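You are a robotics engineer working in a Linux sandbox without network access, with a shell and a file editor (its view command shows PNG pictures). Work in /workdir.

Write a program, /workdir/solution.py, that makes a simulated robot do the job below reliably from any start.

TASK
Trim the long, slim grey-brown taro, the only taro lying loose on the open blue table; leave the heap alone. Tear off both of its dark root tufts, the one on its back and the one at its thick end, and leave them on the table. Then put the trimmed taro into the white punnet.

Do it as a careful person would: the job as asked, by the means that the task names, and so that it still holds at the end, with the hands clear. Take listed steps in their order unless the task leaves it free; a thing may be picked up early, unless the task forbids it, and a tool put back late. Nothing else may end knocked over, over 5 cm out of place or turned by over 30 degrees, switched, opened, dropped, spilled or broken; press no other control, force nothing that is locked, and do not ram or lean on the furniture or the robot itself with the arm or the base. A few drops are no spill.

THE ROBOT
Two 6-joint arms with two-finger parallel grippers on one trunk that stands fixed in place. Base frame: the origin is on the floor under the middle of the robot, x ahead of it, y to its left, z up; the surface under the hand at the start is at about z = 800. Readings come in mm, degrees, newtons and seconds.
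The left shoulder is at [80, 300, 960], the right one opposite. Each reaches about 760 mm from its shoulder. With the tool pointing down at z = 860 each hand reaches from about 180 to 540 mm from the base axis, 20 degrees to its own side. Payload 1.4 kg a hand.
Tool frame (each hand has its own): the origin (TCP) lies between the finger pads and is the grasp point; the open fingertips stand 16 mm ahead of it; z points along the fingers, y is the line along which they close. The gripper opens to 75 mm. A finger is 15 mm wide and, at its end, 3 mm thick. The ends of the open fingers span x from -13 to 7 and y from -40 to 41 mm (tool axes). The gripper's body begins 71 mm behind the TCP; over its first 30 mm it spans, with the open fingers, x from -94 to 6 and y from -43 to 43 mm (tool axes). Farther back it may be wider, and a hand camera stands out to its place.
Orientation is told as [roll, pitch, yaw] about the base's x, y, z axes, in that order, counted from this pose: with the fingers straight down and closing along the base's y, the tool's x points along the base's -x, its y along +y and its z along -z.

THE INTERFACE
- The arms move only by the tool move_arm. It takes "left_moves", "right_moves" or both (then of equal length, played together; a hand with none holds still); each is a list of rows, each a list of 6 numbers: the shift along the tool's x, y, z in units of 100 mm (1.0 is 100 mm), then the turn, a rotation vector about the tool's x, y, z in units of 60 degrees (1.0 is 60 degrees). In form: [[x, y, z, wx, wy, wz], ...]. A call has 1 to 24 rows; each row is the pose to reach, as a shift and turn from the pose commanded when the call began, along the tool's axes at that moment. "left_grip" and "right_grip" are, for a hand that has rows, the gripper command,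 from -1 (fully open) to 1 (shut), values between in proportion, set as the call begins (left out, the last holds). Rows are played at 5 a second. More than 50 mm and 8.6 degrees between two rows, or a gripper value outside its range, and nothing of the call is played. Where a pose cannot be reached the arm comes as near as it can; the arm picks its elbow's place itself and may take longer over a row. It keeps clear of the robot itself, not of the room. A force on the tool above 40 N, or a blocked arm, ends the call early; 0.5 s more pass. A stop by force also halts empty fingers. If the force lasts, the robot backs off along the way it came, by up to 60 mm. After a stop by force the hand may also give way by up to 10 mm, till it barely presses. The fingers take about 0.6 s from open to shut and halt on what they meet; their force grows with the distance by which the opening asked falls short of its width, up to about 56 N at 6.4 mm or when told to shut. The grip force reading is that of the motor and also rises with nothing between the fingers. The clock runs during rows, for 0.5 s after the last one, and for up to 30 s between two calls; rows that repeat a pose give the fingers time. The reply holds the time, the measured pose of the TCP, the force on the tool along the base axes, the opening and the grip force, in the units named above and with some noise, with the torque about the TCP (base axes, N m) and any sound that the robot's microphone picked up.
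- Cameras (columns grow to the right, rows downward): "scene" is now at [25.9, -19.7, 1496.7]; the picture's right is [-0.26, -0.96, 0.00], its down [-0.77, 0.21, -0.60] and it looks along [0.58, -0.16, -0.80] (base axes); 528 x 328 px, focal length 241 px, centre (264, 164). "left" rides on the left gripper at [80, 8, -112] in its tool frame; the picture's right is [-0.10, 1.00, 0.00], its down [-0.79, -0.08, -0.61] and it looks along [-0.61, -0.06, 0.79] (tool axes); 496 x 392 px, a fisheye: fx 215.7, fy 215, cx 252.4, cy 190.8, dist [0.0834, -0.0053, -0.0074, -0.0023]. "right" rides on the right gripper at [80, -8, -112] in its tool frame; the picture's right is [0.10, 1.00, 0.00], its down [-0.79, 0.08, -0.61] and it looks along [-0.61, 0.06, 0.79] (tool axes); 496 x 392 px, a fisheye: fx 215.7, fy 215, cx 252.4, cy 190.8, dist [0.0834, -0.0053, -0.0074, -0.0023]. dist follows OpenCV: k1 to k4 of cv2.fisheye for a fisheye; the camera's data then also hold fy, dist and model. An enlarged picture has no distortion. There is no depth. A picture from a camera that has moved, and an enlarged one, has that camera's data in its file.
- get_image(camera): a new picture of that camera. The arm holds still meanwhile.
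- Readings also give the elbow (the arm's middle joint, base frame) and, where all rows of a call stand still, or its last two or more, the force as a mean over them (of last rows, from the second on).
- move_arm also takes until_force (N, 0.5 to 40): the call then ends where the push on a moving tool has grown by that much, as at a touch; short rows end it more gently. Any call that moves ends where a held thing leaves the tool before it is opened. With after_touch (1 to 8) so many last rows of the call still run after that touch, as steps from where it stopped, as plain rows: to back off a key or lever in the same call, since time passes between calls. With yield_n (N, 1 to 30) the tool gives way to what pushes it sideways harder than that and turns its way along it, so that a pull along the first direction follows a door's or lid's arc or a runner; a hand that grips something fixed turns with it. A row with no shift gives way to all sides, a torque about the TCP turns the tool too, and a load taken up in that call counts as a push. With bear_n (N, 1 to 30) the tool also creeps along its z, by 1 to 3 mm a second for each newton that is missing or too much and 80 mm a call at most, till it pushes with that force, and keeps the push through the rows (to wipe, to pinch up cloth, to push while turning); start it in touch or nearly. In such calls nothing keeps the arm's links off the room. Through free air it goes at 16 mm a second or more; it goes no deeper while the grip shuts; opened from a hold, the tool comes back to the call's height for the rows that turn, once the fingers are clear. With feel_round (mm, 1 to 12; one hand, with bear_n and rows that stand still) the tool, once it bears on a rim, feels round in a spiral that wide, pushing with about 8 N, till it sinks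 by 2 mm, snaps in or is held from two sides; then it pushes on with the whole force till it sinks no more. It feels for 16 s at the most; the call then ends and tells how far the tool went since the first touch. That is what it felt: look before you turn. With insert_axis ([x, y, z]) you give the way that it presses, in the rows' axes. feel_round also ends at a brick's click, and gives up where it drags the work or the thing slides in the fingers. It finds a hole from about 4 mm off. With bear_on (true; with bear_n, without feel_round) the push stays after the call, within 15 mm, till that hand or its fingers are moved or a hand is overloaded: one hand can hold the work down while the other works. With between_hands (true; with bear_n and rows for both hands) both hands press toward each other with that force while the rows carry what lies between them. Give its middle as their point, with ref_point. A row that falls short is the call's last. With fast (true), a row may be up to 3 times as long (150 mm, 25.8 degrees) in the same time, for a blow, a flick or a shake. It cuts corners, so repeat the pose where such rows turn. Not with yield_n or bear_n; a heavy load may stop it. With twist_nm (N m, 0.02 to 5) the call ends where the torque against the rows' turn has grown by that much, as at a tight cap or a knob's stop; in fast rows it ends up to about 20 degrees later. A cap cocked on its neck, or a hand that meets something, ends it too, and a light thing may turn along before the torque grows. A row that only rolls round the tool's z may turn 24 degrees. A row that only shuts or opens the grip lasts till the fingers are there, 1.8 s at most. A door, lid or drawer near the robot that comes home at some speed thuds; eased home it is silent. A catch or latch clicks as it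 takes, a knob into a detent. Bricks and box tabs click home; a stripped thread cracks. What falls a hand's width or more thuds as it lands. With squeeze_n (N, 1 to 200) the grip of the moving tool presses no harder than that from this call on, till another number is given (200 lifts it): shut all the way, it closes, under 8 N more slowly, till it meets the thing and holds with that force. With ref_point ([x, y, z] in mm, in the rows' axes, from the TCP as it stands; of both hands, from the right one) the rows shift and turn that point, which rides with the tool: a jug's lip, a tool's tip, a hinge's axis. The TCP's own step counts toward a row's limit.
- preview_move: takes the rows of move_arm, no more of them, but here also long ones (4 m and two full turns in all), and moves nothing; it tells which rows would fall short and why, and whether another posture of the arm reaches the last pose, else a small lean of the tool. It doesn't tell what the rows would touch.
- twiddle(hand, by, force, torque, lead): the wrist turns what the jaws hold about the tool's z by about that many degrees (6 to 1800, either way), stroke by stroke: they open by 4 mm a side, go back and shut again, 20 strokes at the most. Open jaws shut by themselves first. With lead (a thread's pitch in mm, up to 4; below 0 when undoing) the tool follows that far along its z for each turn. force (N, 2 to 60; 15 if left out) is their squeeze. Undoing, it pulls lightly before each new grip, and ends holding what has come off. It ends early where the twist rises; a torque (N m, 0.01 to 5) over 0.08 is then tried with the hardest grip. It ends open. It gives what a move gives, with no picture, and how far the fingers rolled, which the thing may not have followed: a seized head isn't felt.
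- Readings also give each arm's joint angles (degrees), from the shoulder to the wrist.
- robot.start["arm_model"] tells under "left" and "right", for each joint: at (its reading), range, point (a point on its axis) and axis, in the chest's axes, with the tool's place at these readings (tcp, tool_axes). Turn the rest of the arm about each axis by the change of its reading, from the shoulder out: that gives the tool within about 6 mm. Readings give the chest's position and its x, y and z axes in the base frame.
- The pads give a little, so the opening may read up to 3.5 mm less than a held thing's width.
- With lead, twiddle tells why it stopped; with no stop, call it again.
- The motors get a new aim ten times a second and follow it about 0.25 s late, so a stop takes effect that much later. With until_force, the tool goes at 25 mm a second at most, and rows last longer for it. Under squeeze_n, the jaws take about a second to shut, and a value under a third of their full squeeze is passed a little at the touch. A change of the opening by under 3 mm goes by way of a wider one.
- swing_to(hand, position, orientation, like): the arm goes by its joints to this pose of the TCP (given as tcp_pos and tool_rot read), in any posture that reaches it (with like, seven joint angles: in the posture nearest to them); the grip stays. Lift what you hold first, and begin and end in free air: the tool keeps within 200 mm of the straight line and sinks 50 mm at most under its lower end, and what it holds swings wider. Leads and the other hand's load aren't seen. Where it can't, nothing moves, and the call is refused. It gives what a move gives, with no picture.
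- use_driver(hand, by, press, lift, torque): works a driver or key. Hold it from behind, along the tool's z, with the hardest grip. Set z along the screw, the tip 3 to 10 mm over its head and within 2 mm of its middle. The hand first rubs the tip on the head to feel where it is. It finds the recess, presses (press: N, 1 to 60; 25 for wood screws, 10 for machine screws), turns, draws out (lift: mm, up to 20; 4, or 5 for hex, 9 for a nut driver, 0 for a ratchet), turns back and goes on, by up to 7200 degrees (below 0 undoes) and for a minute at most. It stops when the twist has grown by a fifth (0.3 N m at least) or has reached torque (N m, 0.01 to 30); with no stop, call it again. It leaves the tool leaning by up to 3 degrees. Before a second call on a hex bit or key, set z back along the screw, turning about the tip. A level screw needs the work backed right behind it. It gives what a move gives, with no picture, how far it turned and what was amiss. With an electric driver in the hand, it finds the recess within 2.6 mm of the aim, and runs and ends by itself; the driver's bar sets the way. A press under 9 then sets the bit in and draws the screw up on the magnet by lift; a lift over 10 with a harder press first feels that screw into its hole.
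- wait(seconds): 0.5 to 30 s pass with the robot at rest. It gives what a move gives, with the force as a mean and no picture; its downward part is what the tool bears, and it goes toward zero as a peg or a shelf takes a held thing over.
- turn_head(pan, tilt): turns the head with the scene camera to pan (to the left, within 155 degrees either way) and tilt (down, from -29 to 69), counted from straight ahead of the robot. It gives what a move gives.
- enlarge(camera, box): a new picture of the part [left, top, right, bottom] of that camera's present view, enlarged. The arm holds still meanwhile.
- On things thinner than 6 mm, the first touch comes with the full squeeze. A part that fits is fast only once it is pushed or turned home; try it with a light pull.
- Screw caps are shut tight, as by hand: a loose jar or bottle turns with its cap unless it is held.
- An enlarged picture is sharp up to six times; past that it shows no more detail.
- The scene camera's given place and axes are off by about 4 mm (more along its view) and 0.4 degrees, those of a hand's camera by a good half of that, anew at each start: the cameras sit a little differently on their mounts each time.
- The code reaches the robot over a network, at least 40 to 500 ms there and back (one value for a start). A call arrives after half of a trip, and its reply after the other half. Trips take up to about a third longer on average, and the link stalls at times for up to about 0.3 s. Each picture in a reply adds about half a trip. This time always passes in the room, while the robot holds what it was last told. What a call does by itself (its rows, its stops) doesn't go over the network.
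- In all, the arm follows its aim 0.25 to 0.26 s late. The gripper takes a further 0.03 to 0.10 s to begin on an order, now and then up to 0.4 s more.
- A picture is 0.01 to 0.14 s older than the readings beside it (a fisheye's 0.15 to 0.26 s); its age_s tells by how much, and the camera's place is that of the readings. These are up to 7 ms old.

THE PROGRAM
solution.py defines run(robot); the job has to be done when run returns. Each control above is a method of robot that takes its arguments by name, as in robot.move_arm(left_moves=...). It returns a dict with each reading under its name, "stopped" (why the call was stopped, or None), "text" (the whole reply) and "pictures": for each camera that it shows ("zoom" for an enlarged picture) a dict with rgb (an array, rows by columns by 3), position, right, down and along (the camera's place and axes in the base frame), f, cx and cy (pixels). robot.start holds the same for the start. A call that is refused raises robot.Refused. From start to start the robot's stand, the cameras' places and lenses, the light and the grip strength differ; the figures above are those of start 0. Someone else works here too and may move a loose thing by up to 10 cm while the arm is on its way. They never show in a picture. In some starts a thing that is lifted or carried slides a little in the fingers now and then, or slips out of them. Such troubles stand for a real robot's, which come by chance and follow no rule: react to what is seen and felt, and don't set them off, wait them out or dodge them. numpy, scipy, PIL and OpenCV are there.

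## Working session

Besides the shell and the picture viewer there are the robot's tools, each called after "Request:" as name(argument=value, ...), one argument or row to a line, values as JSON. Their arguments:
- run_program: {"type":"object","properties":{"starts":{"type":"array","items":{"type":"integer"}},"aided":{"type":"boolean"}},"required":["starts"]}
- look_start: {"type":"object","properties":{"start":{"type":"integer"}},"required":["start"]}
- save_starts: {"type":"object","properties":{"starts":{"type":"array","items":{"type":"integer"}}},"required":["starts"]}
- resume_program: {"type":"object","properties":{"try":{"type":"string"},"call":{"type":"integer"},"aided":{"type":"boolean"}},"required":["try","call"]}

Start 0 reads:
time_s: 0.0
left_tcp_pos: [399.0, 297.9, 885.5]
left_tool_rot: [-0.2, -0.5, -0.5]
left_contact_force: [0.1, 0.5, -0.2]
left_ft_torque: [0.0, -0.02, -0.01]
left_gripper_width: 75.0
left_gripper_force: 0.0
left_joint angles: [0.3, 26.6, 0.0, 93.2, 59.6, 89.8, -0.2]
left_elbow: [197.8, 299.1, 1195.9]
right_tcp_pos: [397.2, -299.2, 884.6]
right_tool_rot: [-0.3, 0.0, 0.6]
right_contact_force: [-0.5, -0.6, 0.3]
right_ft_torque: [-0.02, -0.02, 0.04]
right_gripper_width: 75.0
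right_gripper_force: 0.1
right_joint angles: [0.3, 26.8, 0.0, 93.3, 59.9, 90.3, -0.3]
right_elbow: [198.8, -299.0, 1195.9]
chest position: [0.1, 0.1, 960.2]
chest axes: [[1.0, 0.0, 0.0], [0.0, 1.0, 0.0], [0.0, 0.0, 1.0]]
head pan, tilt: [-15.3, 53.4]
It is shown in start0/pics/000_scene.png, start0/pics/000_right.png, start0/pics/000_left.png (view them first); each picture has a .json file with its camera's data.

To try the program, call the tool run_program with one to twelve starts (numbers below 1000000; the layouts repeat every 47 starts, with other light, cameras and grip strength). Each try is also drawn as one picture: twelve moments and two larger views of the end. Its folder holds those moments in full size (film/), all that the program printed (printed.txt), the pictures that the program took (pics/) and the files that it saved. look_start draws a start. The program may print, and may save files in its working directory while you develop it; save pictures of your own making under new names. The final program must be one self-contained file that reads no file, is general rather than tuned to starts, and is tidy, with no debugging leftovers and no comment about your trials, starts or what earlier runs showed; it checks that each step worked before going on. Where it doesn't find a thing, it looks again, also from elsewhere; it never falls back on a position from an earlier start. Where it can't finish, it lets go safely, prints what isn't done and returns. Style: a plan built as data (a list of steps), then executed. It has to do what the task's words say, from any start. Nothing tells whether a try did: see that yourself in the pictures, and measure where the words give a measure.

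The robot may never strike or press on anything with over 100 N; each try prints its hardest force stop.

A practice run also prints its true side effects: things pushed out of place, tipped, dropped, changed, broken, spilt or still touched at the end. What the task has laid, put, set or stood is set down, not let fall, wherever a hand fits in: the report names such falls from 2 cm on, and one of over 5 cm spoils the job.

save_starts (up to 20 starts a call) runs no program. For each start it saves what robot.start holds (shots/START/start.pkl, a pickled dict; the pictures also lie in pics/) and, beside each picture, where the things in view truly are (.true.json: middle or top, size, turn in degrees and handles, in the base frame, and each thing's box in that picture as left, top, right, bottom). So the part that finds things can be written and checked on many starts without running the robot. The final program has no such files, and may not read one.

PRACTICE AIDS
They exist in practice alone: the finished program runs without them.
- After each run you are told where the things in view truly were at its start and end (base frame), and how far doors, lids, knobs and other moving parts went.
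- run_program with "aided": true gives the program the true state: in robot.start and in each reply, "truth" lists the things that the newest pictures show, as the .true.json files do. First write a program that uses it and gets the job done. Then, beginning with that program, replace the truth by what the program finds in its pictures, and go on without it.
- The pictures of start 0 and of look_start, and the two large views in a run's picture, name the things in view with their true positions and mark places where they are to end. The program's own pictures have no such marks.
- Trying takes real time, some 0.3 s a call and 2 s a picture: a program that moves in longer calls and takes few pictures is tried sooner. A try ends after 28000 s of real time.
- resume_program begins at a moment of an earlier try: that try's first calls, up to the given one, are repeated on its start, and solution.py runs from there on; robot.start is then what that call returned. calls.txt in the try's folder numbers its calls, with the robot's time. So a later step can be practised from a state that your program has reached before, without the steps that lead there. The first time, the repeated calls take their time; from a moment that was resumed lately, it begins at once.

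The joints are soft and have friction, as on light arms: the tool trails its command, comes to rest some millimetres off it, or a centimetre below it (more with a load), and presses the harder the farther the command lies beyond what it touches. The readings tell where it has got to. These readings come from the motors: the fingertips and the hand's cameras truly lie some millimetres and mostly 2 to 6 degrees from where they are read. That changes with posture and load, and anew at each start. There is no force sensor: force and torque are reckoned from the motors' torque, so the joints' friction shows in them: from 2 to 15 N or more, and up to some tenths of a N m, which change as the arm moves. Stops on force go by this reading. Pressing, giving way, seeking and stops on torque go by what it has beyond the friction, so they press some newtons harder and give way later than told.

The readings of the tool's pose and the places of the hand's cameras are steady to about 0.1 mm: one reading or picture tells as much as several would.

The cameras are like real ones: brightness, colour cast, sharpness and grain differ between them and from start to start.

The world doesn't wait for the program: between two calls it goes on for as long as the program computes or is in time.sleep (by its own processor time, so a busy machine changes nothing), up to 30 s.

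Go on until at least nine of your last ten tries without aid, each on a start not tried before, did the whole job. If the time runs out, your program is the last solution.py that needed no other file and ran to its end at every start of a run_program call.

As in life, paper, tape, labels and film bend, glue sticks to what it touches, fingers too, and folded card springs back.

```bash
cd /workdir; ls -laR . | head -50; cat start0/pics/*.json; nproc; free -g; python3 -V; pip list 2>/dev/null
```

```text
.:
total 16
drwxr-xr-x  4 agent agent 4096 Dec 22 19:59 .
drwxr-xr-x 22 root  root  4096 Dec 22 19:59 ..
drwxr-xr-x  2 agent agent 4096 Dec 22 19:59 pics
drwxr-xr-x  3 agent agent 4096 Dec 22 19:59 start0

./pics:
total 8
drwxr-xr-x 2 agent agent 4096 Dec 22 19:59 .
drwxr-xr-x 4 agent agent 4096 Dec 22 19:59 ..

./start0:
total 12
drwxr-xr-x 3 agent agent 4096 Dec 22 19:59 .
drwxr-xr-x 4 agent agent 4096 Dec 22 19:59 ..
drwxr-xr-x 2 agent agent 4096 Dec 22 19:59 pics

./start0/pics:
total 876
drwxr-xr-x 2 agent agent   4096 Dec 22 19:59 .
drwxr-xr-x 3 agent agent   4096 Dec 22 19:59 ..
-rw-r--r-- 1 agent agent    273 Jan  1  1970 000_left.json
-rw-r--r-- 1 agent agent 291441 Jan  1  1970 000_left.png
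-rw-r--r-- 1 agent agent    274 Jan  1  1970 000_right.json
-rw-r--r-- 1 agent agent 291862 Jan  1  1970 000_right.png
-rw-r--r-- 1 agent agent    195 Jan  1  1970 000_scene.json
-rw-r--r-- 1 agent agent 285577 Jan  1  1970 000_scene.png
{"position": [318.3, 307.4, 995.8], "right": [0.1051, 0.9944, -0.0024], "down": [0.7809, -0.081, 0.6194], "along": [0.6157, -0.0671, -0.7851], "f": 215.7, "cx": 252.4, "cy": 190.8, "fy": 215.0, "dist": [0.0834, -0.0053, -0.0074, -0.0023], "model": "fisheye", "age_s": 0.23}{"position": [319.1, -307.6, 996.2], "right": [-0.1095, 0.994, -0.0053], "down": [0.7857, 0.0899, 0.6121], "along": [0.6089, 0.0628, -0.7908], "f": 215.7, "cx": 252.4, "cy": 190.8, "fy": 215.0, "dist": [0.0834, -0.0053, -0.0074, -0.0023], "model": "fisheye", "age_s": 0.171}{"position": [25.9, -19.7, 1496.7], "right": [-0.2638, -0.9646, 0.0], "down": [-0.7741, 0.2117, -0.5966], "along": [0.5754, -0.1574, -0.8026], "f": 240.9, "cx": 264.0, "cy": 164.0, "age_s": 0.05}2
               total        used        free      shared  buff/cache   available
Mem:               3           0           3           0           0           3
Swap:              0           0           0
Python 3.13.15
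```

View /workdir/start0/pics/000_scene.png

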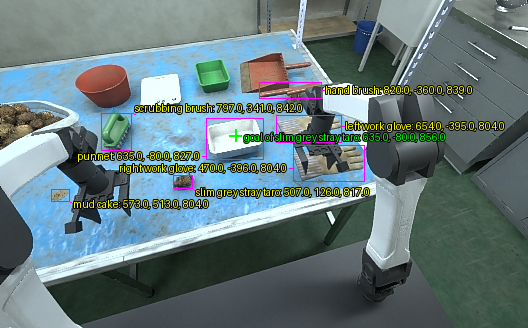

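View /workdir/start0/pics/000_right.png

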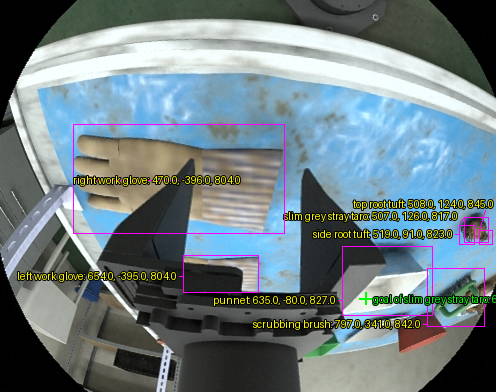

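View /workdir/start0/pics/000_left.png

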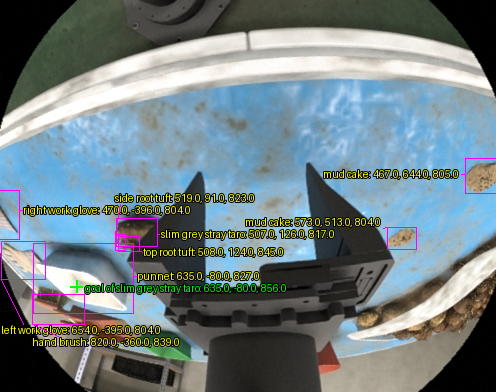

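Request:
save_starts(
  starts=[0,1,2,3,4,5,6,7,8,9,10,11,12,13,14,15,16,17,18,19],
)

```text
shots/0: start.pkl, pics/000_scene.true.json, pics/000_right.true.json, pics/000_left.true.json
shots/1: start.pkl, pics/000_scene.true.json, pics/000_right.true.json, pics/000_left.true.json
shots/2: start.pkl, pics/000_scene.true.json, pics/000_right.true.json, pics/000_left.true.json
shots/3: start.pkl, pics/000_scene.true.json, pics/000_right.true.json, pics/000_left.true.json
shots/4: start.pkl, pics/000_scene.true.json, pics/000_right.true.json, pics/000_left.true.json
shots/5: start.pkl, pics/000_scene.true.json, pics/000_right.true.json, pics/000_left.true.json
shots/6: start.pkl, pics/000_scene.true.json, pics/000_right.true.json, pics/000_left.true.json
shots/7: start.pkl, pics/000_scene.true.json, pics/000_right.true.json, pics/000_left.true.json
shots/8: start.pkl, pics/000_scene.true.json, pics/000_right.true.json, pics/000_left.true.json
shots/9: start.pkl, pics/000_scene.true.json, pics/000_right.true.json, pics/000_left.true.json
shots/10: start.pkl, pics/000_scene.true.json, pics/000_right.true.json, pics/000_left.true.json
shots/11: start.pkl, pics/000_scene.true.json, pics/000_right.true.json, pics/000_left.true.json
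shots/12: start.pkl, pics/000_scene.true.json, pics/000_right.true.json, pics/000_left.true.json
shots/13: start.pkl, pics/000_scene.true.json, pics/000_right.true.json, pics/000_left.true.json
shots/14: start.pkl, pics/000_scene.true.json, pics/000_right.true.json, pics/000_left.true.json
shots/15: start.pkl, pics/000_scene.true.json, pics/000_right.true.json, pics/000_left.true.json
shots/16: start.pkl, pics/000_scene.true.json, pics/000_right.true.json, pics/000_left.true.json
shots/17: start.pkl, pics/000_scene.true.json, pics/000_right.true.json, pics/000_left.true.json
shots/18: start.pkl, pics/000_scene.true.json, pics/000_right.true.json, pics/000_left.true.json
shots/19: start.pkl, pics/000_scene.true.json, pics/000_right.true.json, pics/000_left.true.json
```

Request:
look_start(
  start=1,
)

```text
time_s: 0.0
left_tcp_pos: [396.9, 300.4, 885.4]
left_tool_rot: [0.7, 0.0, -0.6]
left_contact_force: [-0.3, -1.2, -0.2]
left_ft_torque: [0.02, 0.05, -0.02]
left_gripper_width: 75.0
left_gripper_force: 0.1
left_joint angles: [0.3, 26.7, 0.0, 93.2, 60.1, 90.7, -0.2]
left_elbow: [199.1, 299.0, 1196.0]
right_tcp_pos: [397.8, -299.6, 884.5]
right_tool_rot: [-0.3, -0.2, 0.5]
right_contact_force: [-0.1, 0.0, -0.5]
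right_ft_torque: [-0.02, 0.03, 0.02]
right_gripper_width: 75.0
right_gripper_force: 0.0
right_joint angles: [0.2, 26.8, 0.0, 93.3, 59.8, 90.3, -0.2]
right_elbow: [199.1, -299.0, 1196.1]
chest position: [0.0, -0.0, 959.9]
chest axes: [[1.0, 0.0, 0.0], [0.0, 1.0, 0.0], [0.0, 0.0, 1.0]]
head pan, tilt: [10.3, 49.3]
pictures: runs/002_start1/pics/000_scene.png, runs/002_start1/pics/000_right.png, runs/002_start1/pics/000_left.png
```

```bash
cd /workdir; ls -R shots/0 runs; cat shots/0/pics/000_scene.true.json; echo; cat shots/0/pics/000_left.true.json; python3 -c "
import pickle,pprint
d=pickle.load(open('shots/0/start.pkl','rb'))
for k,v in d.items():
    if k=='pictures':
        for c,p in v.items(): print(c,{a:(b if a!='rgb' else b.shape) for a,b in p.items()})
    else: print(k,':',v)
import numpy,scipy,cv2,PIL
print(numpy.__version__,scipy.__version__,cv2.__version__,PIL.__version__)
"; python3 -c "import torch"; python3 -c "import sklearn"; python3 -c "import matplotlib"; which gcc g++ cc
```

```text
runs:
002_start1

runs/002_start1:
pics

runs/002_start1/pics:
000_left.json
000_left.png
000_right.json
000_right.png
000_scene.json
000_scene.png

shots/0:
pics
start.pkl

shots/0/pics:
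000_left.json
000_left.png
000_left.true.json
000_right.json
000_right.png
000_right.true.json
000_scene.json
000_scene.png
000_scene.true.json
{"time_s": 0.0, "things": [{"name": "slim grey stray taro", "centre": [507.0, 126.0, 817.0], "size": [63.0, 41.0, 39.0], "yaw": -90.0, "tilt": 17, "foot_top_z": [788.0, 846.0], "box": [173, 175, 192, 188]}, {"name": "punnet", "centre": [635.0, -80.0, 827.0], "size": [180.0, 130.0, 55.0], "yaw": -90.0, "tilt": 0, "foot_top_z": [800.0, 855.0], "box": [206, 118, 263, 159]}, {"name": "right work glove", "centre": [470.0, -396.0, 804.0], "size": [252.0, 139.0, 8.0], "yaw": -94.0, "tilt": 0, "foot_top_z": [800.0, 808.0], "box": [293, 145, 364, 181]}, {"name": "top root tuft", "centre": [508.0, 124.0, 845.0], "size": [31.0, 25.0, 13.0], "yaw": -90.0, "tilt": 17, "foot_top_z": [833.0, 857.0]}, {"name": "side root tuft", "centre": [519.0, 91.0, 823.0], "size": [17.0, 21.0, 33.0], "yaw": -90.0, "tilt": 17, "foot_top_z": [804.0, 842.0]}, {"name": "left work glove", "centre": [654.0, -395.0, 804.0], "size": [252.0, 139.0, 8.0], "yaw": -87.0, "tilt": 0, "foot_top_z": [800.0, 808.0], "box": [276, 115, 341, 142]}, {"name": "mud cake", "centre": [573.0, 513.0, 804.0], "size": [52.0, 42.0, 8.0], "yaw": -80.0, "tilt": 0, "foot_top_z": [800.0, 808.0], "box": [51, 189, 69, 201]}, {"name": "mud cake", "centre": [467.0, 644.0, 805.0], "size": [104.0, 61.0, 10.0], "yaw": -105.0, "tilt": 0, "foot_top_z": [800.0, 810.0]}, {"name": "scrubbing brush", "centre": [797.0, 341.0, 842.0], "size": [163.0, 63.0, 84.0], "yaw": -15.0, "tilt": 0, "foot_top_z": [800.0, 884.0], "handles": [[788.0, 343.0, 875.0]], "box": [101, 113, 131, 150]}, {"name": "hand brush", "centre": [820.0, -360.0, 839.0], "size": [284.0, 36.0, 78.0], "yaw": -86.0, "tilt": 0, "foot_top_z": [800.0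, 878.0], "handles": [[814.0, -276.0, 863.0]], "box": [259, 82, 321, 98]}]}
{"time_s": 0.0, "things": [{"name": "slim grey stray taro", "centre": [507.0, 126.0, 817.0], "size": [63.0, 41.0, 39.0], "yaw": -90.0, "tilt": 17, "foot_top_z": [788.0, 846.0], "box": [116, 218, 157, 246]}, {"name": "punnet", "centre": [635.0, -80.0, 827.0], "size": [180.0, 130.0, 55.0], "yaw": -90.0, "tilt": 0, "foot_top_z": [800.0, 855.0], "box": [33, 243, 133, 313]}, {"name": "right work glove", "centre": [470.0, -396.0, 804.0], "size": [252.0, 139.0, 8.0], "yaw": -94.0, "tilt": 0, "foot_top_z": [800.0, 808.0], "box": [-11, 190, 19, 239]}, {"name": "top root tuft", "centre": [508.0, 124.0, 845.0], "size": [31.0, 25.0, 13.0], "yaw": -90.0, "tilt": 17, "foot_top_z": [833.0, 857.0], "box": [118, 236, 139, 251]}, {"name": "side root tuft", "centre": [519.0, 91.0, 823.0], "size": [17.0, 21.0, 33.0], "yaw": -90.0, "tilt": 17, "foot_top_z": [804.0, 842.0], "box": [115, 234, 125, 250]}, {"name": "left work glove", "centre": [654.0, -395.0, 804.0], "size": [252.0, 139.0, 8.0], "yaw": -87.0, "tilt": 0, "foot_top_z": [800.0, 808.0], "box": [1, 241, 45, 279]}, {"name": "mud cake", "centre": [573.0, 513.0, 804.0], "size": [52.0, 42.0, 8.0], "yaw": -80.0, "tilt": 0, "foot_top_z": [800.0, 808.0], "box": [387, 227, 416, 249]}, {"name": "mud cake", "centre": [467.0, 644.0, 805.0], "size": [104.0, 61.0, 10.0], "yaw": -105.0, "tilt": 0, "foot_top_z": [800.0, 810.0], "box": [465, 158, 503, 193]}, {"name": "scrubbing brush", "centre": [797.0, 341.0, 842.0], "size": [163.0, 63.0, 84.0], "yaw": -15.0, "tilt": 0, "foot_top_z": [800.0, 884.0], "handles": [[788.0, 343.0, 875.0]]}, {"name": "hand brush", "centre": [820.0, -360.0, 839.0], "size": [284.0, 36.0, 78.0], "yaw": -86.0, "tilt": 0, "foot_top_z": [800.0, 878.0],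 "handles": [[814.0, -276.0, 863.0]], "box": [32, 294, 84, 324]}]}stopped : None
text : time_s: 0.0
left_tcp_pos: [399.0, 297.9, 885.5]
left_tool_rot: [-0.2, -0.5, -0.5]
left_contact_force: [0.1, 0.5, -0.2]
left_ft_torque: [0.0, -0.02, -0.01]
left_gripper_width: 75.0
left_gripper_force: 0.0
left_joint angles: [0.3, 26.6, 0.0, 93.2, 59.6, 89.8, -0.2]
left_elbow: [197.8, 299.1, 1195.9]
right_tcp_pos: [397.2, -299.2, 884.6]
right_tool_rot: [-0.3, 0.0, 0.6]
right_contact_force: [-0.5, -0.6, 0.3]
right_ft_torque: [-0.02, -0.02, 0.04]
right_gripper_width: 75.0
right_gripper_force: 0.1
right_joint angles: [0.3, 26.8, 0.0, 93.3, 59.9, 90.3, -0.3]
right_elbow: [198.8, -299.0, 1195.9]
chest position: [0.1, 0.1, 960.2]
chest axes: [[1.0, 0.0, 0.0], [0.0, 1.0, 0.0], [0.0, 0.0, 1.0]]
head pan, tilt: [-15.3, 53.4]
time_s : 0.0
left_tcp_pos : [399.0, 297.9, 885.5]
left_tool_rot : [-0.2, -0.5, -0.5]
left_contact_force : [0.1, 0.5, -0.2]
left_ft_torque : [0.0, -0.02, -0.01]
left_gripper_width : 75.0
left_gripper_force : 0.0
left_joint angles : [0.3, 26.6, 0.0, 93.2, 59.6, 89.8, -0.2]
left_elbow : [197.8, 299.1, 1195.9]
right_tcp_pos : [397.2, -299.2, 884.6]
right_tool_rot : [-0.3, 0.0, 0.6]
right_contact_force : [-0.5, -0.6, 0.3]
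right_ft_torque : [-0.02, -0.02, 0.04]
right_gripper_width : 75.0
right_gripper_force : 0.1
right_joint angles : [0.3, 26.8, 0.0, 93.3, 59.9, 90.3, -0.3]
right_elbow : [198.8, -299.0, 1195.9]
chest position : [0.1, 0.1, 960.2]
chest axes : [[1.0, 0.0, 0.0], [0.0, 1.0, 0.0], [0.0, 0.0, 1.0]]
head pan, tilt : [-15.3, 53.4]
scene {'position': array([  25.9,  -19.7, 1496.7]), 'right': array([-0.2638, -0.9646,  0.    ]), 'down': array([-0.7741,  0.2117, -0.5966]), 'along': array([ 0.5754, -0.1574, -0.8026]), 'f': 240.9, 'cx': 264.0, 'cy': 164.0, 'age_s': 0.05, 'rgb': (328, 528, 3)}
right {'position': array([ 319.1, -307.6,  996.2]), 'right': array([-0.1095,  0.994 , -0.0053]), 'down': array([0.7857, 0.0899, 0.6121]), 'along': array([ 0.6089,  0.0628, -0.7908]), 'f': 215.7, 'cx': 252.4, 'cy': 190.8, 'fy': 215.0, 'dist': array([ 0.0834, -0.0053, -0.0074, -0.0023]), 'model': 'fisheye', 'age_s': 0.171, 'rgb': (392, 496, 3)}
left {'position': array([318.3, 307.4, 995.8]), 'right': array([ 0.1051,  0.9944, -0.0024]), 'down': array([ 0.7809, -0.081 ,  0.6194]), 'along': array([ 0.6157, -0.0671, -0.7851]), 'f': 215.7, 'cx': 252.4, 'cy': 190.8, 'fy': 215.0, 'dist': array([ 0.0834, -0.0053, -0.0074, -0.0023]), 'model': 'fisheye', 'age_s': 0.23, 'rgb': (392, 496, 3)}
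arm_model : {'left': {'at': [0.29, 26.65, 0.0, 93.19, 59.64, 89.8, -0.23], 'range': [[-148.0, 173.0], [-88.0, 118.0], [0.0, 0.0], [2.0, 175.0], [-88.0, 88.0], [2.0, 178.0], [-118.0, 118.0]], 'point': [[60.0, 300.0, -40.9], [80.0, 299.9, 0.0], [80.0, 299.9, 0.0], [198.4, 299.3, 236.0], [440.8, 298.1, 166.1], [480.9, 297.9, 92.4], [441.8, 297.9, 56.8]], 'axis': [[0.0, 0.0, -1.0], [0.005, 1.0, 0.0], [0.0, 0.0, 0.0], [0.005, 1.0, 0.0], [0.005, 1.0, 0.0], [0.9999, -0.005, 0.0091], [-0.009, 0.0036, 1.0]], 'slides': [False, False, False, False, False, False, False], 'tcp': [399.0, 297.9, -74.6], 'tool_axes': [[-0.9999, 0.0091, -0.0091], [0.0091, 1.0, -0.0035], [0.009, -0.0036, -1.0]]}, 'right': {'at': [0.3, 26.76, 0.0, 93.3, 59.91, 90.33, -0.32], 'range': [[-148.0, 173.0], [-88.0, 118.0], [0.0, 0.0], [2.0, 175.0], [-88.0, 88.0], [2.0, 178.0], [-118.0, 118.0]], 'point': [[60.0, -300.0, -40.9], [80.0, -299.9, 0.0], [80.0, -299.9, 0.0], [198.9, -299.2, 235.7], [441.0, -298.0, 164.9], [480.5, -297.8, 90.9], [441.0, -298.2, 55.6]], 'axis': [[0.0, 0.0, 1.0], [-0.0053, 1.0, 0.0], [0.0, 0.0, 0.0], [-0.0053, 1.0, 0.0], [-0.0053, 1.0, 0.0], [-1.0, -0.0053, -0.0005], [0.0006, -0.0057, -1.0]], 'slides': [False, False, False, False, False, False, False], 'tcp': [397.1, -299.4, -75.4], 'tool_axes': [[-0.9999, -0.0108, -0.0005], [-0.0108, 0.9999, -0.0057], [0.0006, -0.0057, -1.0]]}}
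2.3.5 1.16.1 4.12.0 12.3.0Traceback (most recent call last):
  File "<string>", line 1, in <module>
    import torch
ModuleNotFoundError: No module named 'torch'
Traceback (most recent call last):
  File "<string>", line 1, in <module>
    import sklearn
ModuleNotFoundError: No module named 'sklearn'
Traceback (most recent call last):
  File "<string>", line 1, in <module>
    import matplotlib
ModuleNotFoundError: No module named 'matplotlib'
which: no gcc in (/usr/local/sbin:/usr/local/bin:/usr/sbin:/usr/bin:/sbin:/bin)
which: no g++ in (/usr/local/sbin:/usr/local/bin:/usr/sbin:/usr/bin:/sbin:/bin)
which: no cc in (/usr/local/sbin:/usr/local/bin:/usr/sbin:/usr/bin:/sbin:/bin)
```

View /workdir/runs/002_start1/pics/000_scene.png

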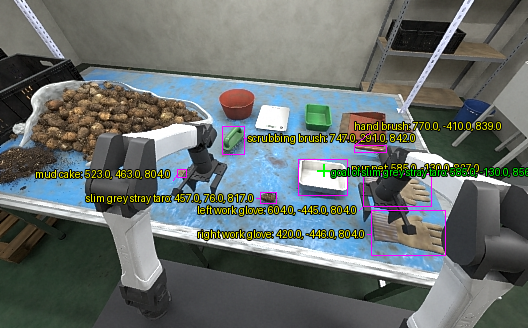

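Request:
save_starts(
  starts=[20,21,22,23,24,25,26,27,28,29,30,31,32,33,34,35,36,37,38,39],
)

```text
shots/20: start.pkl, pics/000_scene.true.json, pics/000_right.true.json, pics/000_left.true.json
shots/21: start.pkl, pics/000_scene.true.json, pics/000_right.true.json, pics/000_left.true.json
shots/22: start.pkl, pics/000_scene.true.json, pics/000_right.true.json, pics/000_left.true.json
shots/23: start.pkl, pics/000_scene.true.json, pics/000_right.true.json, pics/000_left.true.json
shots/24: start.pkl, pics/000_scene.true.json, pics/000_right.true.json, pics/000_left.true.json
shots/25: start.pkl, pics/000_scene.true.json, pics/000_right.true.json, pics/000_left.true.json
shots/26: start.pkl, pics/000_scene.true.json, pics/000_right.true.json, pics/000_left.true.json
shots/27: start.pkl, pics/000_scene.true.json, pics/000_right.true.json, pics/000_left.true.json
shots/28: start.pkl, pics/000_scene.true.json, pics/000_right.true.json, pics/000_left.true.json
shots/29: start.pkl, pics/000_scene.true.json, pics/000_right.true.json, pics/000_left.true.json
shots/30: start.pkl, pics/000_scene.true.json, pics/000_right.true.json, pics/000_left.true.json
shots/31: start.pkl, pics/000_scene.true.json, pics/000_right.true.json, pics/000_left.true.json
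shots/32: start.pkl, pics/000_scene.true.json, pics/000_right.true.json, pics/000_left.true.json
shots/33: start.pkl, pics/000_scene.true.json, pics/000_right.true.json, pics/000_left.true.json
shots/34: start.pkl, pics/000_scene.true.json, pics/000_right.true.json, pics/000_left.true.json
shots/35: start.pkl, pics/000_scene.true.json, pics/000_right.true.json, pics/000_left.true.json
shots/36: start.pkl, pics/000_scene.true.json, pics/000_right.true.json, pics/000_left.true.json
shots/37: start.pkl, pics/000_scene.true.json, pics/000_right.true.json, pics/000_left.true.json
shots/38: start.pkl, pics/000_scene.true.json, pics/000_right.true.json, pics/000_left.true.json
shots/39: start.pkl, pics/000_scene.true.json, pics/000_right.true.json, pics/000_left.true.json
```

Request:
save_starts(
  starts=[40,41,42,43,44,45,46,47,48,49],
)

```text
shots/40: start.pkl, pics/000_scene.true.json, pics/000_right.true.json, pics/000_left.true.json
shots/41: start.pkl, pics/000_scene.true.json, pics/000_right.true.json, pics/000_left.true.json
shots/42: start.pkl, pics/000_scene.true.json, pics/000_right.true.json, pics/000_left.true.json
shots/43: start.pkl, pics/000_scene.true.json, pics/000_right.true.json, pics/000_left.true.json
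shots/44: start.pkl, pics/000_scene.true.json, pics/000_right.true.json, pics/000_left.true.json
shots/45: start.pkl, pics/000_scene.true.json, pics/000_right.true.json, pics/000_left.true.json
shots/46: start.pkl, pics/000_scene.true.json, pics/000_right.true.json, pics/000_left.true.json
shots/47: start.pkl, pics/000_scene.true.json, pics/000_right.true.json, pics/000_left.true.json
shots/48: start.pkl, pics/000_scene.true.json, pics/000_right.true.json, pics/000_left.true.json
shots/49: start.pkl, pics/000_scene.true.json, pics/000_right.true.json, pics/000_left.true.json
```

```bash
cd /workdir; cat > /tmp/tab.py <<'E'
import json,pickle,glob
for s in range(50):
    th={}
    for c in ['scene','left','right']:
        for t in json.load(open(f'shots/{s}/pics/000_{c}.true.json'))['things']:
            th.setdefault(t['name'],t)
    d=pickle.load(open(f'shots/{s}/start.pkl','rb'))
    def f(n):
        t=th.get(n)
        return '-' if t is None else f"{[int(x) for x in t['centre']]} {[int(x) for x in t['size']]} y{t['yaw']:.0f} t{t['tilt']}"
    print(s,f('slim grey stray taro'),'|',f('top root tuft'),'|',f('side root tuft'),'|',f('punnet'),d['head pan, tilt'], d['pictures']['scene']['f'], d['left_tcp_pos'])
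E
python3 /tmp/tab.py
```

```text
0 [507, 126, 817] [63, 41, 39] y-90 t17 | [508, 124, 845] [31, 25, 13] y-90 t17 | [519, 91, 823] [17, 21, 33] y-90 t17 | [635, -80, 827] [180, 130, 55] y-90 t0 [-15.3, 53.4] 240.9 [399.0, 297.9, 885.5]
1 [457, 76, 817] [63, 41, 39] y-90 t17 | [458, 74, 845] [31, 25, 13] y-90 t17 | [469, 41, 823] [17, 21, 33] y-90 t17 | [585, -130, 827] [180, 130, 55] y-90 t0 [10.3, 49.3] 203.8 [396.9, 300.4, 885.4]
2 [507, 176, 817] [63, 41, 39] y-90 t17 | [508, 174, 845] [31, 25, 13] y-90 t17 | [519, 141, 823] [17, 21, 33] y-90 t17 | [635, -30, 827] [180, 130, 55] y-90 t0 [0.1, 56.6] 245.5 [396.6, 299.7, 885.1]
3 [457, 126, 817] [63, 41, 39] y-90 t17 | [458, 124, 845] [31, 25, 13] y-90 t17 | [469, 91, 823] [17, 21, 33] y-90 t17 | [585, -80, 827] [180, 130, 55] y-90 t0 [-13.5, 57.6] 210.1 [397.5, 299.0, 885.4]
4 [557, 126, 817] [63, 41, 39] y-90 t17 | [558, 124, 845] [31, 25, 13] y-90 t17 | [569, 91, 823] [17, 21, 33] y-90 t17 | [685, -80, 827] [180, 130, 55] y-90 t0 [-15.8, 40.3] 229.6 [398.6, 298.0, 885.3]
5 [507, 76, 817] [63, 41, 39] y-90 t17 | [508, 74, 845] [31, 25, 13] y-90 t17 | [519, 41, 823] [17, 21, 33] y-90 t17 | [635, -130, 827] [180, 130, 55] y-90 t0 [-9.0, 53.6] 238.9 [397.0, 299.8, 885.0]
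6 [507, 126, 817] [63, 41, 39] y-90 t17 | [508, 124, 845] [31, 25, 13] y-90 t17 | [519, 91, 823] [17, 21, 33] y-90 t17 | [635, -80, 827] [180, 130, 55] y-90 t0 [-1.8, 39.6] 199.8 [397.9, 303.4, 884.5]
7 [457, 76, 817] [63, 41, 39] y-90 t17 | [458, 74, 845] [31, 25, 13] y-90 t17 | [469, 41, 823] [17, 21, 33] y-90 t17 | [585, -130, 827] [180, 130, 55] y-90 t0 [11.4, 59.8] 241.7 [397.3, 303.2, 884.9]
8 [507, 176, 817] [63, 41, 39] y-90 t17 | [508, 174, 845] [31, 25, 13] y-90 t17 | [519, 141, 823] [17, 21, 33] y-90 t17 | [635, -30, 827] [180, 130, 55] y-90 t0 [-9.7, 60.4] 203.6 [396.8, 302.6, 886.0]
9 [457, 126, 817] [63, 41, 39] y-90 t17 | [458, 124, 845] [31, 25, 13] y-90 t17 | [469, 91, 823] [17, 21, 33] y-90 t17 | [585, -80, 827] [180, 130, 55] y-90 t0 [-3.1, 52.6] 209.6 [397.0, 303.2, 885.9]
10 [557, 126, 817] [63, 41, 39] y-90 t17 | [558, 124, 845] [31, 25, 13] y-90 t17 | [569, 91, 823] [17, 21, 33] y-90 t17 | [685, -80, 827] [180, 130, 55] y-90 t0 [-12.3, 59.1] 234.6 [398.7, 299.7, 885.5]
11 [507, 76, 817] [63, 41, 39] y-90 t17 | [508, 74, 845] [31, 25, 13] y-90 t17 | [519, 41, 823] [17, 21, 33] y-90 t17 | [635, -130, 827] [180, 130, 55] y-90 t0 [-19.0, 60.3] 207.5 [397.7, 302.5, 885.2]
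12 [507, 126, 817] [63, 41, 39] y-90 t17 | [508, 124, 845] [31, 25, 13] y-90 t17 | [519, 91, 823] [17, 21, 33] y-90 t17 | [635, -80, 827] [180, 130, 55] y-90 t0 [16.5, 52.4] 227.0 [397.2, 300.1, 885.1]
13 [457, 76, 817] [63, 41, 39] y-90 t17 | [458, 74, 845] [31, 25, 13] y-90 t17 | [469, 41, 823] [17, 21, 33] y-90 t17 | [585, -130, 827] [180, 130, 55] y-90 t0 [-17.3, 59.6] 236.8 [396.9, 300.5, 885.7]
14 [507, 176, 817] [63, 41, 39] y-90 t17 | [508, 174, 845] [31, 25, 13] y-90 t17 | [519, 141, 823] [17, 21, 33] y-90 t17 | [635, -30, 827] [180, 130, 55] y-90 t0 [8.8, 54.1] 246.1 [397.7, 299.6, 884.9]
15 [457, 126, 817] [63, 41, 39] y-90 t17 | [458, 124, 845] [31, 25, 13] y-90 t17 | [469, 91, 823] [17, 21, 33] y-90 t17 | [585, -80, 827] [180, 130, 55] y-90 t0 [20.8, 53.2] 200.7 [397.4, 300.6, 885.5]
16 [557, 126, 817] [63, 41, 39] y-90 t17 | [558, 124, 845] [31, 25, 13] y-90 t17 | [569, 91, 823] [17, 21, 33] y-90 t17 | [685, -80, 827] [180, 130, 55] y-90 t0 [2.4, 42.2] 262.4 [399.3, 301.6, 884.4]
17 [507, 76, 817] [63, 41, 39] y-90 t17 | [508, 74, 845] [31, 25, 13] y-90 t17 | [519, 41, 823] [17, 21, 33] y-90 t17 | [635, -130, 827] [180, 130, 55] y-90 t0 [14.8, 49.5] 247.7 [397.6, 299.7, 884.8]
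18 [507, 126, 817] [63, 41, 39] y-90 t17 | [508, 124, 845] [31, 25, 13] y-90 t17 | [519, 91, 823] [17, 21, 33] y-90 t17 | [635, -80, 827] [180, 130, 55] y-90 t0 [-9.3, 54.9] 262.6 [396.9, 299.3, 885.0]
19 [457, 76, 817] [63, 41, 39] y-90 t17 | [458, 74, 845] [31, 25, 13] y-90 t17 | [469, 41, 823] [17, 21, 33] y-90 t17 | [585, -130, 827] [180, 130, 55] y-90 t0 [-2.9, 49.4] 243.3 [397.0, 303.0, 886.2]
20 [507, 176, 817] [63, 41, 39] y-90 t17 | [508, 174, 845] [31, 25, 13] y-90 t17 | [519, 141, 823] [17, 21, 33] y-90 t17 | [635, -30, 827] [180, 130, 55] y-90 t0 [-5.0, 41.5] 237.1 [396.9, 300.7, 885.6]
21 [457, 126, 817] [63, 41, 39] y-90 t17 | [458, 124, 845] [31, 25, 13] y-90 t17 | [469, 91, 823] [17, 21, 33] y-90 t17 | [585, -80, 827] [180, 130, 55] y-90 t0 [-23.5, 64.5] 203.2 [397.5, 300.0, 884.8]
22 [557, 126, 817] [63, 41, 39] y-90 t17 | [558, 124, 845] [31, 25, 13] y-90 t17 | [569, 91, 823] [17, 21, 33] y-90 t17 | [685, -80, 827] [180, 130, 55] y-90 t0 [-14.0, 43.3] 215.4 [393.7, 298.8, 891.8]
23 [507, 76, 817] [63, 41, 39] y-90 t17 | [508, 74, 845] [31, 25, 13] y-90 t17 | [519, 41, 823] [17, 21, 33] y-90 t17 | [635, -130, 827] [180, 130, 55] y-90 t0 [-3.9, 49.7] 235.2 [396.9, 299.6, 885.6]
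24 [507, 126, 817] [63, 41, 39] y-90 t17 | [508, 124, 845] [31, 25, 13] y-90 t17 | [519, 91, 823] [17, 21, 33] y-90 t17 | [635, -80, 827] [180, 130, 55] y-90 t0 [17.3, 45.3] 205.9 [397.4, 302.8, 885.4]
25 [457, 76, 817] [63, 41, 39] y-90 t17 | [458, 74, 845] [31, 25, 13] y-90 t17 | [469, 41, 823] [17, 21, 33] y-90 t17 | [585, -130, 827] [180, 130, 55] y-90 t0 [-14.1, 53.8] 269.5 [396.2, 302.7, 885.4]
26 [507, 176, 817] [63, 41, 39] y-90 t17 | [508, 174, 845] [31, 25, 13] y-90 t17 | [519, 141, 823] [17, 21, 33] y-90 t17 | [635, -30, 827] [180, 130, 55] y-90 t0 [-12.4, 45.1] 253.7 [397.0, 303.1, 885.3]
27 [457, 126, 817] [63, 41, 39] y-90 t17 | [458, 124, 845] [31, 25, 13] y-90 t17 | [469, 91, 823] [17, 21, 33] y-90 t17 | [585, -80, 827] [180, 130, 55] y-90 t0 [3.4, 48.2] 242.6 [397.9, 299.7, 884.9]
28 [557, 126, 817] [63, 41, 39] y-90 t17 | [558, 124, 845] [31, 25, 13] y-90 t17 | [569, 91, 823] [17, 21, 33] y-90 t17 | [685, -80, 827] [180, 130, 55] y-90 t0 [5.4, 48.8] 227.2 [398.5, 299.1, 885.1]
29 [507, 76, 817] [63, 41, 39] y-90 t17 | [508, 74, 845] [31, 25, 13] y-90 t17 | [519, 41, 823] [17, 21, 33] y-90 t17 | [635, -130, 827] [180, 130, 55] y-90 t0 [-17.2, 45.5] 252.9 [397.5, 301.5, 885.4]
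30 [457, 76, 817] [63, 41, 39] y-90 t17 | [458, 74, 845] [31, 25, 13] y-90 t17 | [469, 41, 823] [17, 21, 33] y-90 t17 | [585, -130, 827] [180, 130, 55] y-90 t0 [-9.4, 55.8] 252.3 [398.8, 300.7, 885.3]
31 [507, 176, 817] [63, 41, 39] y-90 t17 | [508, 174, 845] [31, 25, 13] y-90 t17 | [519, 141, 823] [17, 21, 33] y-90 t17 | [635, -30, 827] [180, 130, 55] y-90 t0 [-16.7, 41.9] 213.6 [399.3, 296.9, 886.0]
32 [457, 126, 817] [63, 41, 39] y-90 t17 | [458, 124, 845] [31, 25, 13] y-90 t17 | [469, 91, 823] [17, 21, 33] y-90 t17 | [585, -80, 827] [180, 130, 55] y-90 t0 [-11.6, 47.9] 198.4 [396.4, 301.6, 885.9]
33 [557, 126, 817] [63, 41, 39] y-90 t17 | [558, 124, 845] [31, 25, 13] y-90 t17 | [569, 91, 823] [17, 21, 33] y-90 t17 | [685, -80, 827] [180, 130, 55] y-90 t0 [16.3, 59.8] 254.9 [396.9, 303.1, 885.9]
34 [507, 76, 817] [63, 41, 39] y-90 t17 | [508, 74, 845] [31, 25, 13] y-90 t17 | [519, 41, 823] [17, 21, 33] y-90 t17 | [635, -130, 827] [180, 130, 55] y-90 t0 [1.6, 42.7] 210.3 [395.6, 303.3, 888.0]
35 [507, 176, 817] [63, 41, 39] y-90 t17 | [508, 174, 845] [31, 25, 13] y-90 t17 | [519, 141, 823] [17, 21, 33] y-90 t17 | [635, -30, 827] [180, 130, 55] y-90 t0 [-16.7, 52.2] 202.9 [395.4, 300.4, 886.5]
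36 [457, 126, 817] [63, 41, 39] y-90 t17 | [458, 124, 845] [31, 25, 13] y-90 t17 | [469, 91, 823] [17, 21, 33] y-90 t17 | [585, -80, 827] [180, 130, 55] y-90 t0 [-2.6, 52.4] 243.7 [395.6, 300.4, 890.8]
37 [557, 126, 817] [63, 41, 39] y-90 t17 | [558, 124, 845] [31, 25, 13] y-90 t17 | [569, 91, 823] [17, 21, 33] y-90 t17 | [685, -80, 827] [180, 130, 55] y-90 t0 [4.1, 58.1] 218.1 [397.6, 301.7, 885.1]
38 [507, 76, 817] [63, 41, 39] y-90 t17 | [508, 74, 845] [31, 25, 13] y-90 t17 | [519, 41, 823] [17, 21, 33] y-90 t17 | [635, -130, 827] [180, 130, 55] y-90 t0 [-13.7, 49.2] 210.3 [393.9, 303.2, 890.4]
39 [457, 126, 817] [63, 41, 39] y-90 t17 | [458, 124, 845] [31, 25, 13] y-90 t17 | [469, 91, 823] [17, 21, 33] y-90 t17 | [585, -80, 827] [180, 130, 55] y-90 t0 [5.6, 52.7] 234.5 [397.7, 300.7, 885.2]
40 [557, 126, 817] [63, 41, 39] y-90 t17 | [558, 124, 845] [31, 25, 13] y-90 t17 | [569, 91, 823] [17, 21, 33] y-90 t17 | [685, -80, 827] [180, 130, 55] y-90 t0 [17.4, 41.0] 265.1 [397.9, 299.8, 885.0]
41 [507, 76, 817] [63, 41, 39] y-90 t17 | [508, 74, 845] [31, 25, 13] y-90 t17 | [519, 41, 823] [17, 21, 33] y-90 t17 | [635, -130, 827] [180, 130, 55] y-90 t0 [10.4, 44.6] 209.6 [394.0, 298.8, 887.4]
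42 [557, 126, 817] [63, 41, 39] y-90 t17 | [558, 124, 845] [31, 25, 13] y-90 t17 | [569, 91, 823] [17, 21, 33] y-90 t17 | [685, -80, 827] [180, 130, 55] y-90 t0 [-10.7, 43.3] 214.9 [393.4, 299.8, 892.4]
43 [507, 76, 817] [63, 41, 39] y-90 t17 | [508, 74, 845] [31, 25, 13] y-90 t17 | [519, 41, 823] [17, 21, 33] y-90 t17 | [635, -130, 827] [180, 130, 55] y-90 t0 [-23.3, 46.2] 240.1 [397.0, 303.1, 885.1]
44 [557, 126, 817] [63, 41, 39] y-90 t17 | [558, 124, 845] [31, 25, 13] y-90 t17 | [569, 91, 823] [17, 21, 33] y-90 t17 | [685, -80, 827] [180, 130, 55] y-90 t0 [-10.8, 38.9] 235.4 [398.2, 300.6, 885.7]
45 [507, 76, 817] [63, 41, 39] y-90 t17 | [508, 74, 845] [31, 25, 13] y-90 t17 | [519, 41, 823] [17, 21, 33] y-90 t17 | [635, -130, 827] [180, 130, 55] y-90 t0 [-14.1, 40.8] 208.7 [397.9, 299.2, 884.4]
46 [507, 76, 817] [63, 41, 39] y-90 t17 | [508, 74, 845] [31, 25, 13] y-90 t17 | [519, 41, 823] [17, 21, 33] y-90 t17 | [635, -130, 827] [180, 130, 55] y-90 t0 [-8.7, 41.5] 268.7 [393.5, 303.3, 890.5]
47 [507, 126, 817] [63, 41, 39] y-90 t17 | [508, 124, 845] [31, 25, 13] y-90 t17 | [519, 91, 823] [17, 21, 33] y-90 t17 | [635, -80, 827] [180, 130, 55] y-90 t0 [19.6, 61.5] 254.2 [399.1, 299.6, 885.6]
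48 [457, 76, 817] [63, 41, 39] y-90 t17 | [458, 74, 845] [31, 25, 13] y-90 t17 | [469, 41, 823] [17, 21, 33] y-90 t17 | [585, -130, 827] [180, 130, 55] y-90 t0 [4.5, 43.8] 236.1 [396.9, 302.9, 885.8]
49 [507, 176, 817] [63, 41, 39] y-90 t17 | [508, 174, 845] [31, 25, 13] y-90 t17 | [519, 141, 823] [17, 21, 33] y-90 t17 | [635, -30, 827] [180, 130, 55] y-90 t0 [-2.0, 49.4] 199.3 [396.8, 297.6, 886.0]
```

```bash
cd /workdir; mkdir -p dev; cat > dev/common.py <<'E'
import numpy as np, cv2, pickle
from scipy.spatial.transform import Rotation as Rot
R0=np.diag([-1.,1.,-1.])
def rot_of(rpy): return Rot.from_euler('xyz',rpy,degrees=True).as_matrix()@R0
def rpy_of(R): return Rot.from_matrix(R@R0.T).as_euler('xyz',degrees=True)
def project(pic,P):
    P=np.atleast_2d(np.asarray(P,float))-pic['position']
    x,y,z=P@pic['right'],P@pic['down'],P@pic['along']
    if pic.get('model')=='fisheye':
        r=np.hypot(x,y)+1e-9; t=np.arctan2(r,z); k=pic['dist']
        td=t*(1+k[0]*t**2+k[1]*t**4+k[2]*t**6+k[3]*t**8)
        return np.c_[pic['cx']+pic['f']*td*x/r,pic['cy']+pic['fy']*td*y/r]
    return np.c_[pic['cx']+pic['f']*x/z,pic['cy']+pic.get('fy',pic['f'])*y/z]
E
cat dev/common.py > solution.py; cat >> solution.py <<'E'
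def run(robot):
    s=robot.start
    T=[t for t in s['truth'] if 'taro' in t['name']][0]
    print(s['truth'])
    c=np.array(T['centre'])
    for cam in ['scene','left']:
        u,v=project(s['pictures'][cam],c)[0]
        r=robot.enlarge(camera=cam,box=[int(u-40),int(v-30),int(u+40),int(v+30)])
        print(r['text']); print({k:(v if k!='rgb' else v.shape) for k,v in r['pictures']['zoom'].items()})
    r=robot.swing_to(hand='left',position=[c[0]-30,c[1],920],orientation=[0,0,0])
    print(r['text'])
    r=robot.get_image(camera='left')
    u,v=project(r['pictures']['left'],c)[0]
    r=robot.enlarge(camera='left',box=[int(u-60),int(v-45),int(u+60),int(v+45)])
    print({k:(v if k!='rgb' else v.shape) for k,v in r['pictures']['zoom'].items()})
    r=robot.move_arm(left_moves=[[0,0,-0.2,0,0,0]])
    print(r['text'], r['pictures'].keys())
    r=robot.preview_move(left_moves=[[0,0,-0.2,0,0,0],[-3,0,0,0,0,0]])
    print(r)
E
```

```text
(no output)
```

Request:
run_program(
  starts=[0],
  aided=true,
)

```text
start 0: the program crashed; ended at 1 s after 3 calls; force stops 0; side effects: none; picture: runs/005_start0/film.png
truly, at the start (base frame, mm): slim grey stray taro middle [507.0, 126.0, 817.0], turned -90.0 degrees; punnet middle [635.0, -80.0, 827.0], turned -90.0 degrees; right work glove middle [470.0, -396.0, 804.0], turned -94.0 degrees; top root tuft middle [508.0, 124.0, 845.0], turned -90.0 degrees; side root tuft middle [519.0, 91.0, 823.0], turned -90.0 degrees; left work glove middle [654.0, -395.0, 804.0], turned -87.0 degrees; mud cake middle [573.0, 513.0, 804.0], turned -80.0 degrees; mud cake middle [467.0, 644.0, 805.0], turned -105.0 degrees; scrubbing brush middle [797.0, 341.0, 842.0], turned -15.0 degrees; hand brush middle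 [820.0, -360.0, 839.0], turned -86.0 degrees
truly, at the end (base frame, mm): slim grey stray taro middle [507.0, 126.0, 817.0], turned -90.0 degrees; punnet middle [635.0, -80.0, 827.0], turned -90.0 degrees; right work glove middle [470.0, -396.0, 804.0], turned -94.0 degrees; top root tuft middle [508.0, 124.0, 845.0], turned -90.0 degrees; side root tuft middle [519.0, 91.0, 823.0], turned -90.0 degrees; left work glove middle [654.0, -395.0, 804.0], turned -87.0 degrees; mud cake middle [573.0, 513.0, 804.0], turned -80.0 degrees; mud cake middle [467.0, 644.0, 805.0], turned -105.0 degrees; scrubbing brush middle [797.0, 341.0, 842.0], turned -15.0 degrees; hand brush middle [820.0, -360.0, 839.0], turned -86.0 degrees
0.0, 55.0], 'yaw': -90.0, 'tilt': 0, 'foot_top_z': [800.0, 855.0]}, {'name': 'right work glove', 'centre': [470.0, -396.0, 804.0], 'size': [252.0, 139.0, 8.0], 'yaw': -94.0, 'tilt': 0, 'foot_top_z': [800.0, 808.0]}, {'name': 'top root tuft', 'centre': [508.0, 124.0, 845.0], 'size': [31.0, 25.0, 13.0], 'yaw': -90.0, 'tilt': 17, 'foot_top_z': [833.0, 857.0]}, {'name': 'side root tuft', 'centre': [519.0, 91.0, 823.0], 'size': [17.0, 21.0, 33.0], 'yaw': -90.0, 'tilt': 17, 'foot_top_z': [804.0, 842.0]}, {'name': 'left work glove', 'centre': [654.0, -395.0, 804.0], 'size': [252.0, 139.0, 8.0], 'yaw': -87.0, 'tilt': 0, 'foot_top_z': [800.0, 808.0]}, {'name': 'mud cake', 'centre': [573.0, 513.0, 804.0], 'size': [52.0, 42.0, 8.0], 'yaw': -80.0, 'tilt': 0, 'foot_top_z': [800.0, 808.0]}, {'name': 'mud cake', 'centre': [467.0, 644.0, 805.0], 'size': [104.0, 61.0, 10.0], 'yaw': -105.0, 'tilt': 0, 'foot_top_z': [800.0, 810.0]}, {'name': 'scrubbing brush', 'centre': [797.0, 341.0, 842.0], 'size': [163.0, 63.0, 84.0], 'yaw': -15.0, 'tilt': 0, 'foot_top_z': [800.0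, 884.0], 'handles': [[788.0, 343.0, 875.0]]}, {'name': 'hand brush', 'centre': [820.0, -360.0, 839.0], 'size': [284.0, 36.0, 78.0], 'yaw': -86.0, 'tilt': 0, 'foot_top_z': [800.0, 878.0], 'handles': [[814.0, -276.0, 863.0]]}]
5.47 times; it has an f, cx and cy of its own
{'position': array([  25.9,  -19.7, 1496.7]), 'right': array([-0.2638, -0.9646,  0.    ]), 'down': array([-0.7741,  0.2117, -0.5966]), 'along': array([ 0.5754, -0.1574, -0.8026]), 'f': 1316.8, 'cx': 706.8, 'cy': 60.1, 'age_s': 0.024, 'rgb': (328, 528, 3)}
4.55 times; it has an f, cx and cy of its own
{'position': array([318.3, 307.2, 995.8]), 'right': array([ 0.1058,  0.9943, -0.0025]), 'down': array([ 0.7807, -0.0815,  0.6196]), 'along': array([ 0.6159, -0.0676, -0.7849]), 'f': 982.0, 'cx': 864.9, 'cy': 46.9, 'age_s': 0.212, 'rgb': (496, 496, 3)}
Traceback (most recent call last):
  File "solution.py", line 23, in run
    r=robot.swing_to(hand='left',position=[c[0]-30,c[1],920],orientation=[0,0,0])
Refused: it found no way there; nothing moved
```

```bash
cd /workdir; ls -R runs/005_start0; cat runs/005_start0/calls.txt
```

```text
runs/005_start0:
calls.txt
film
film.png
pics
printed.txt
solution.py

runs/005_start0/film:
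00_0s.png
01_0s.png
02_0s.png
03_0s.png
04_0s.png
05_0s.png
06_1s.png
07_1s.png
08_1s.png
09_1s.png
10_1s.png
11_1s.png

runs/005_start0/pics:
000_left.json
000_left.png
000_right.json
000_right.png
000_scene.json
000_scene.png
001_zoom.json
001_zoom.png
002_zoom.json
002_zoom.png
1 0.1 s enlarge
2 0.5 s enlarge
```

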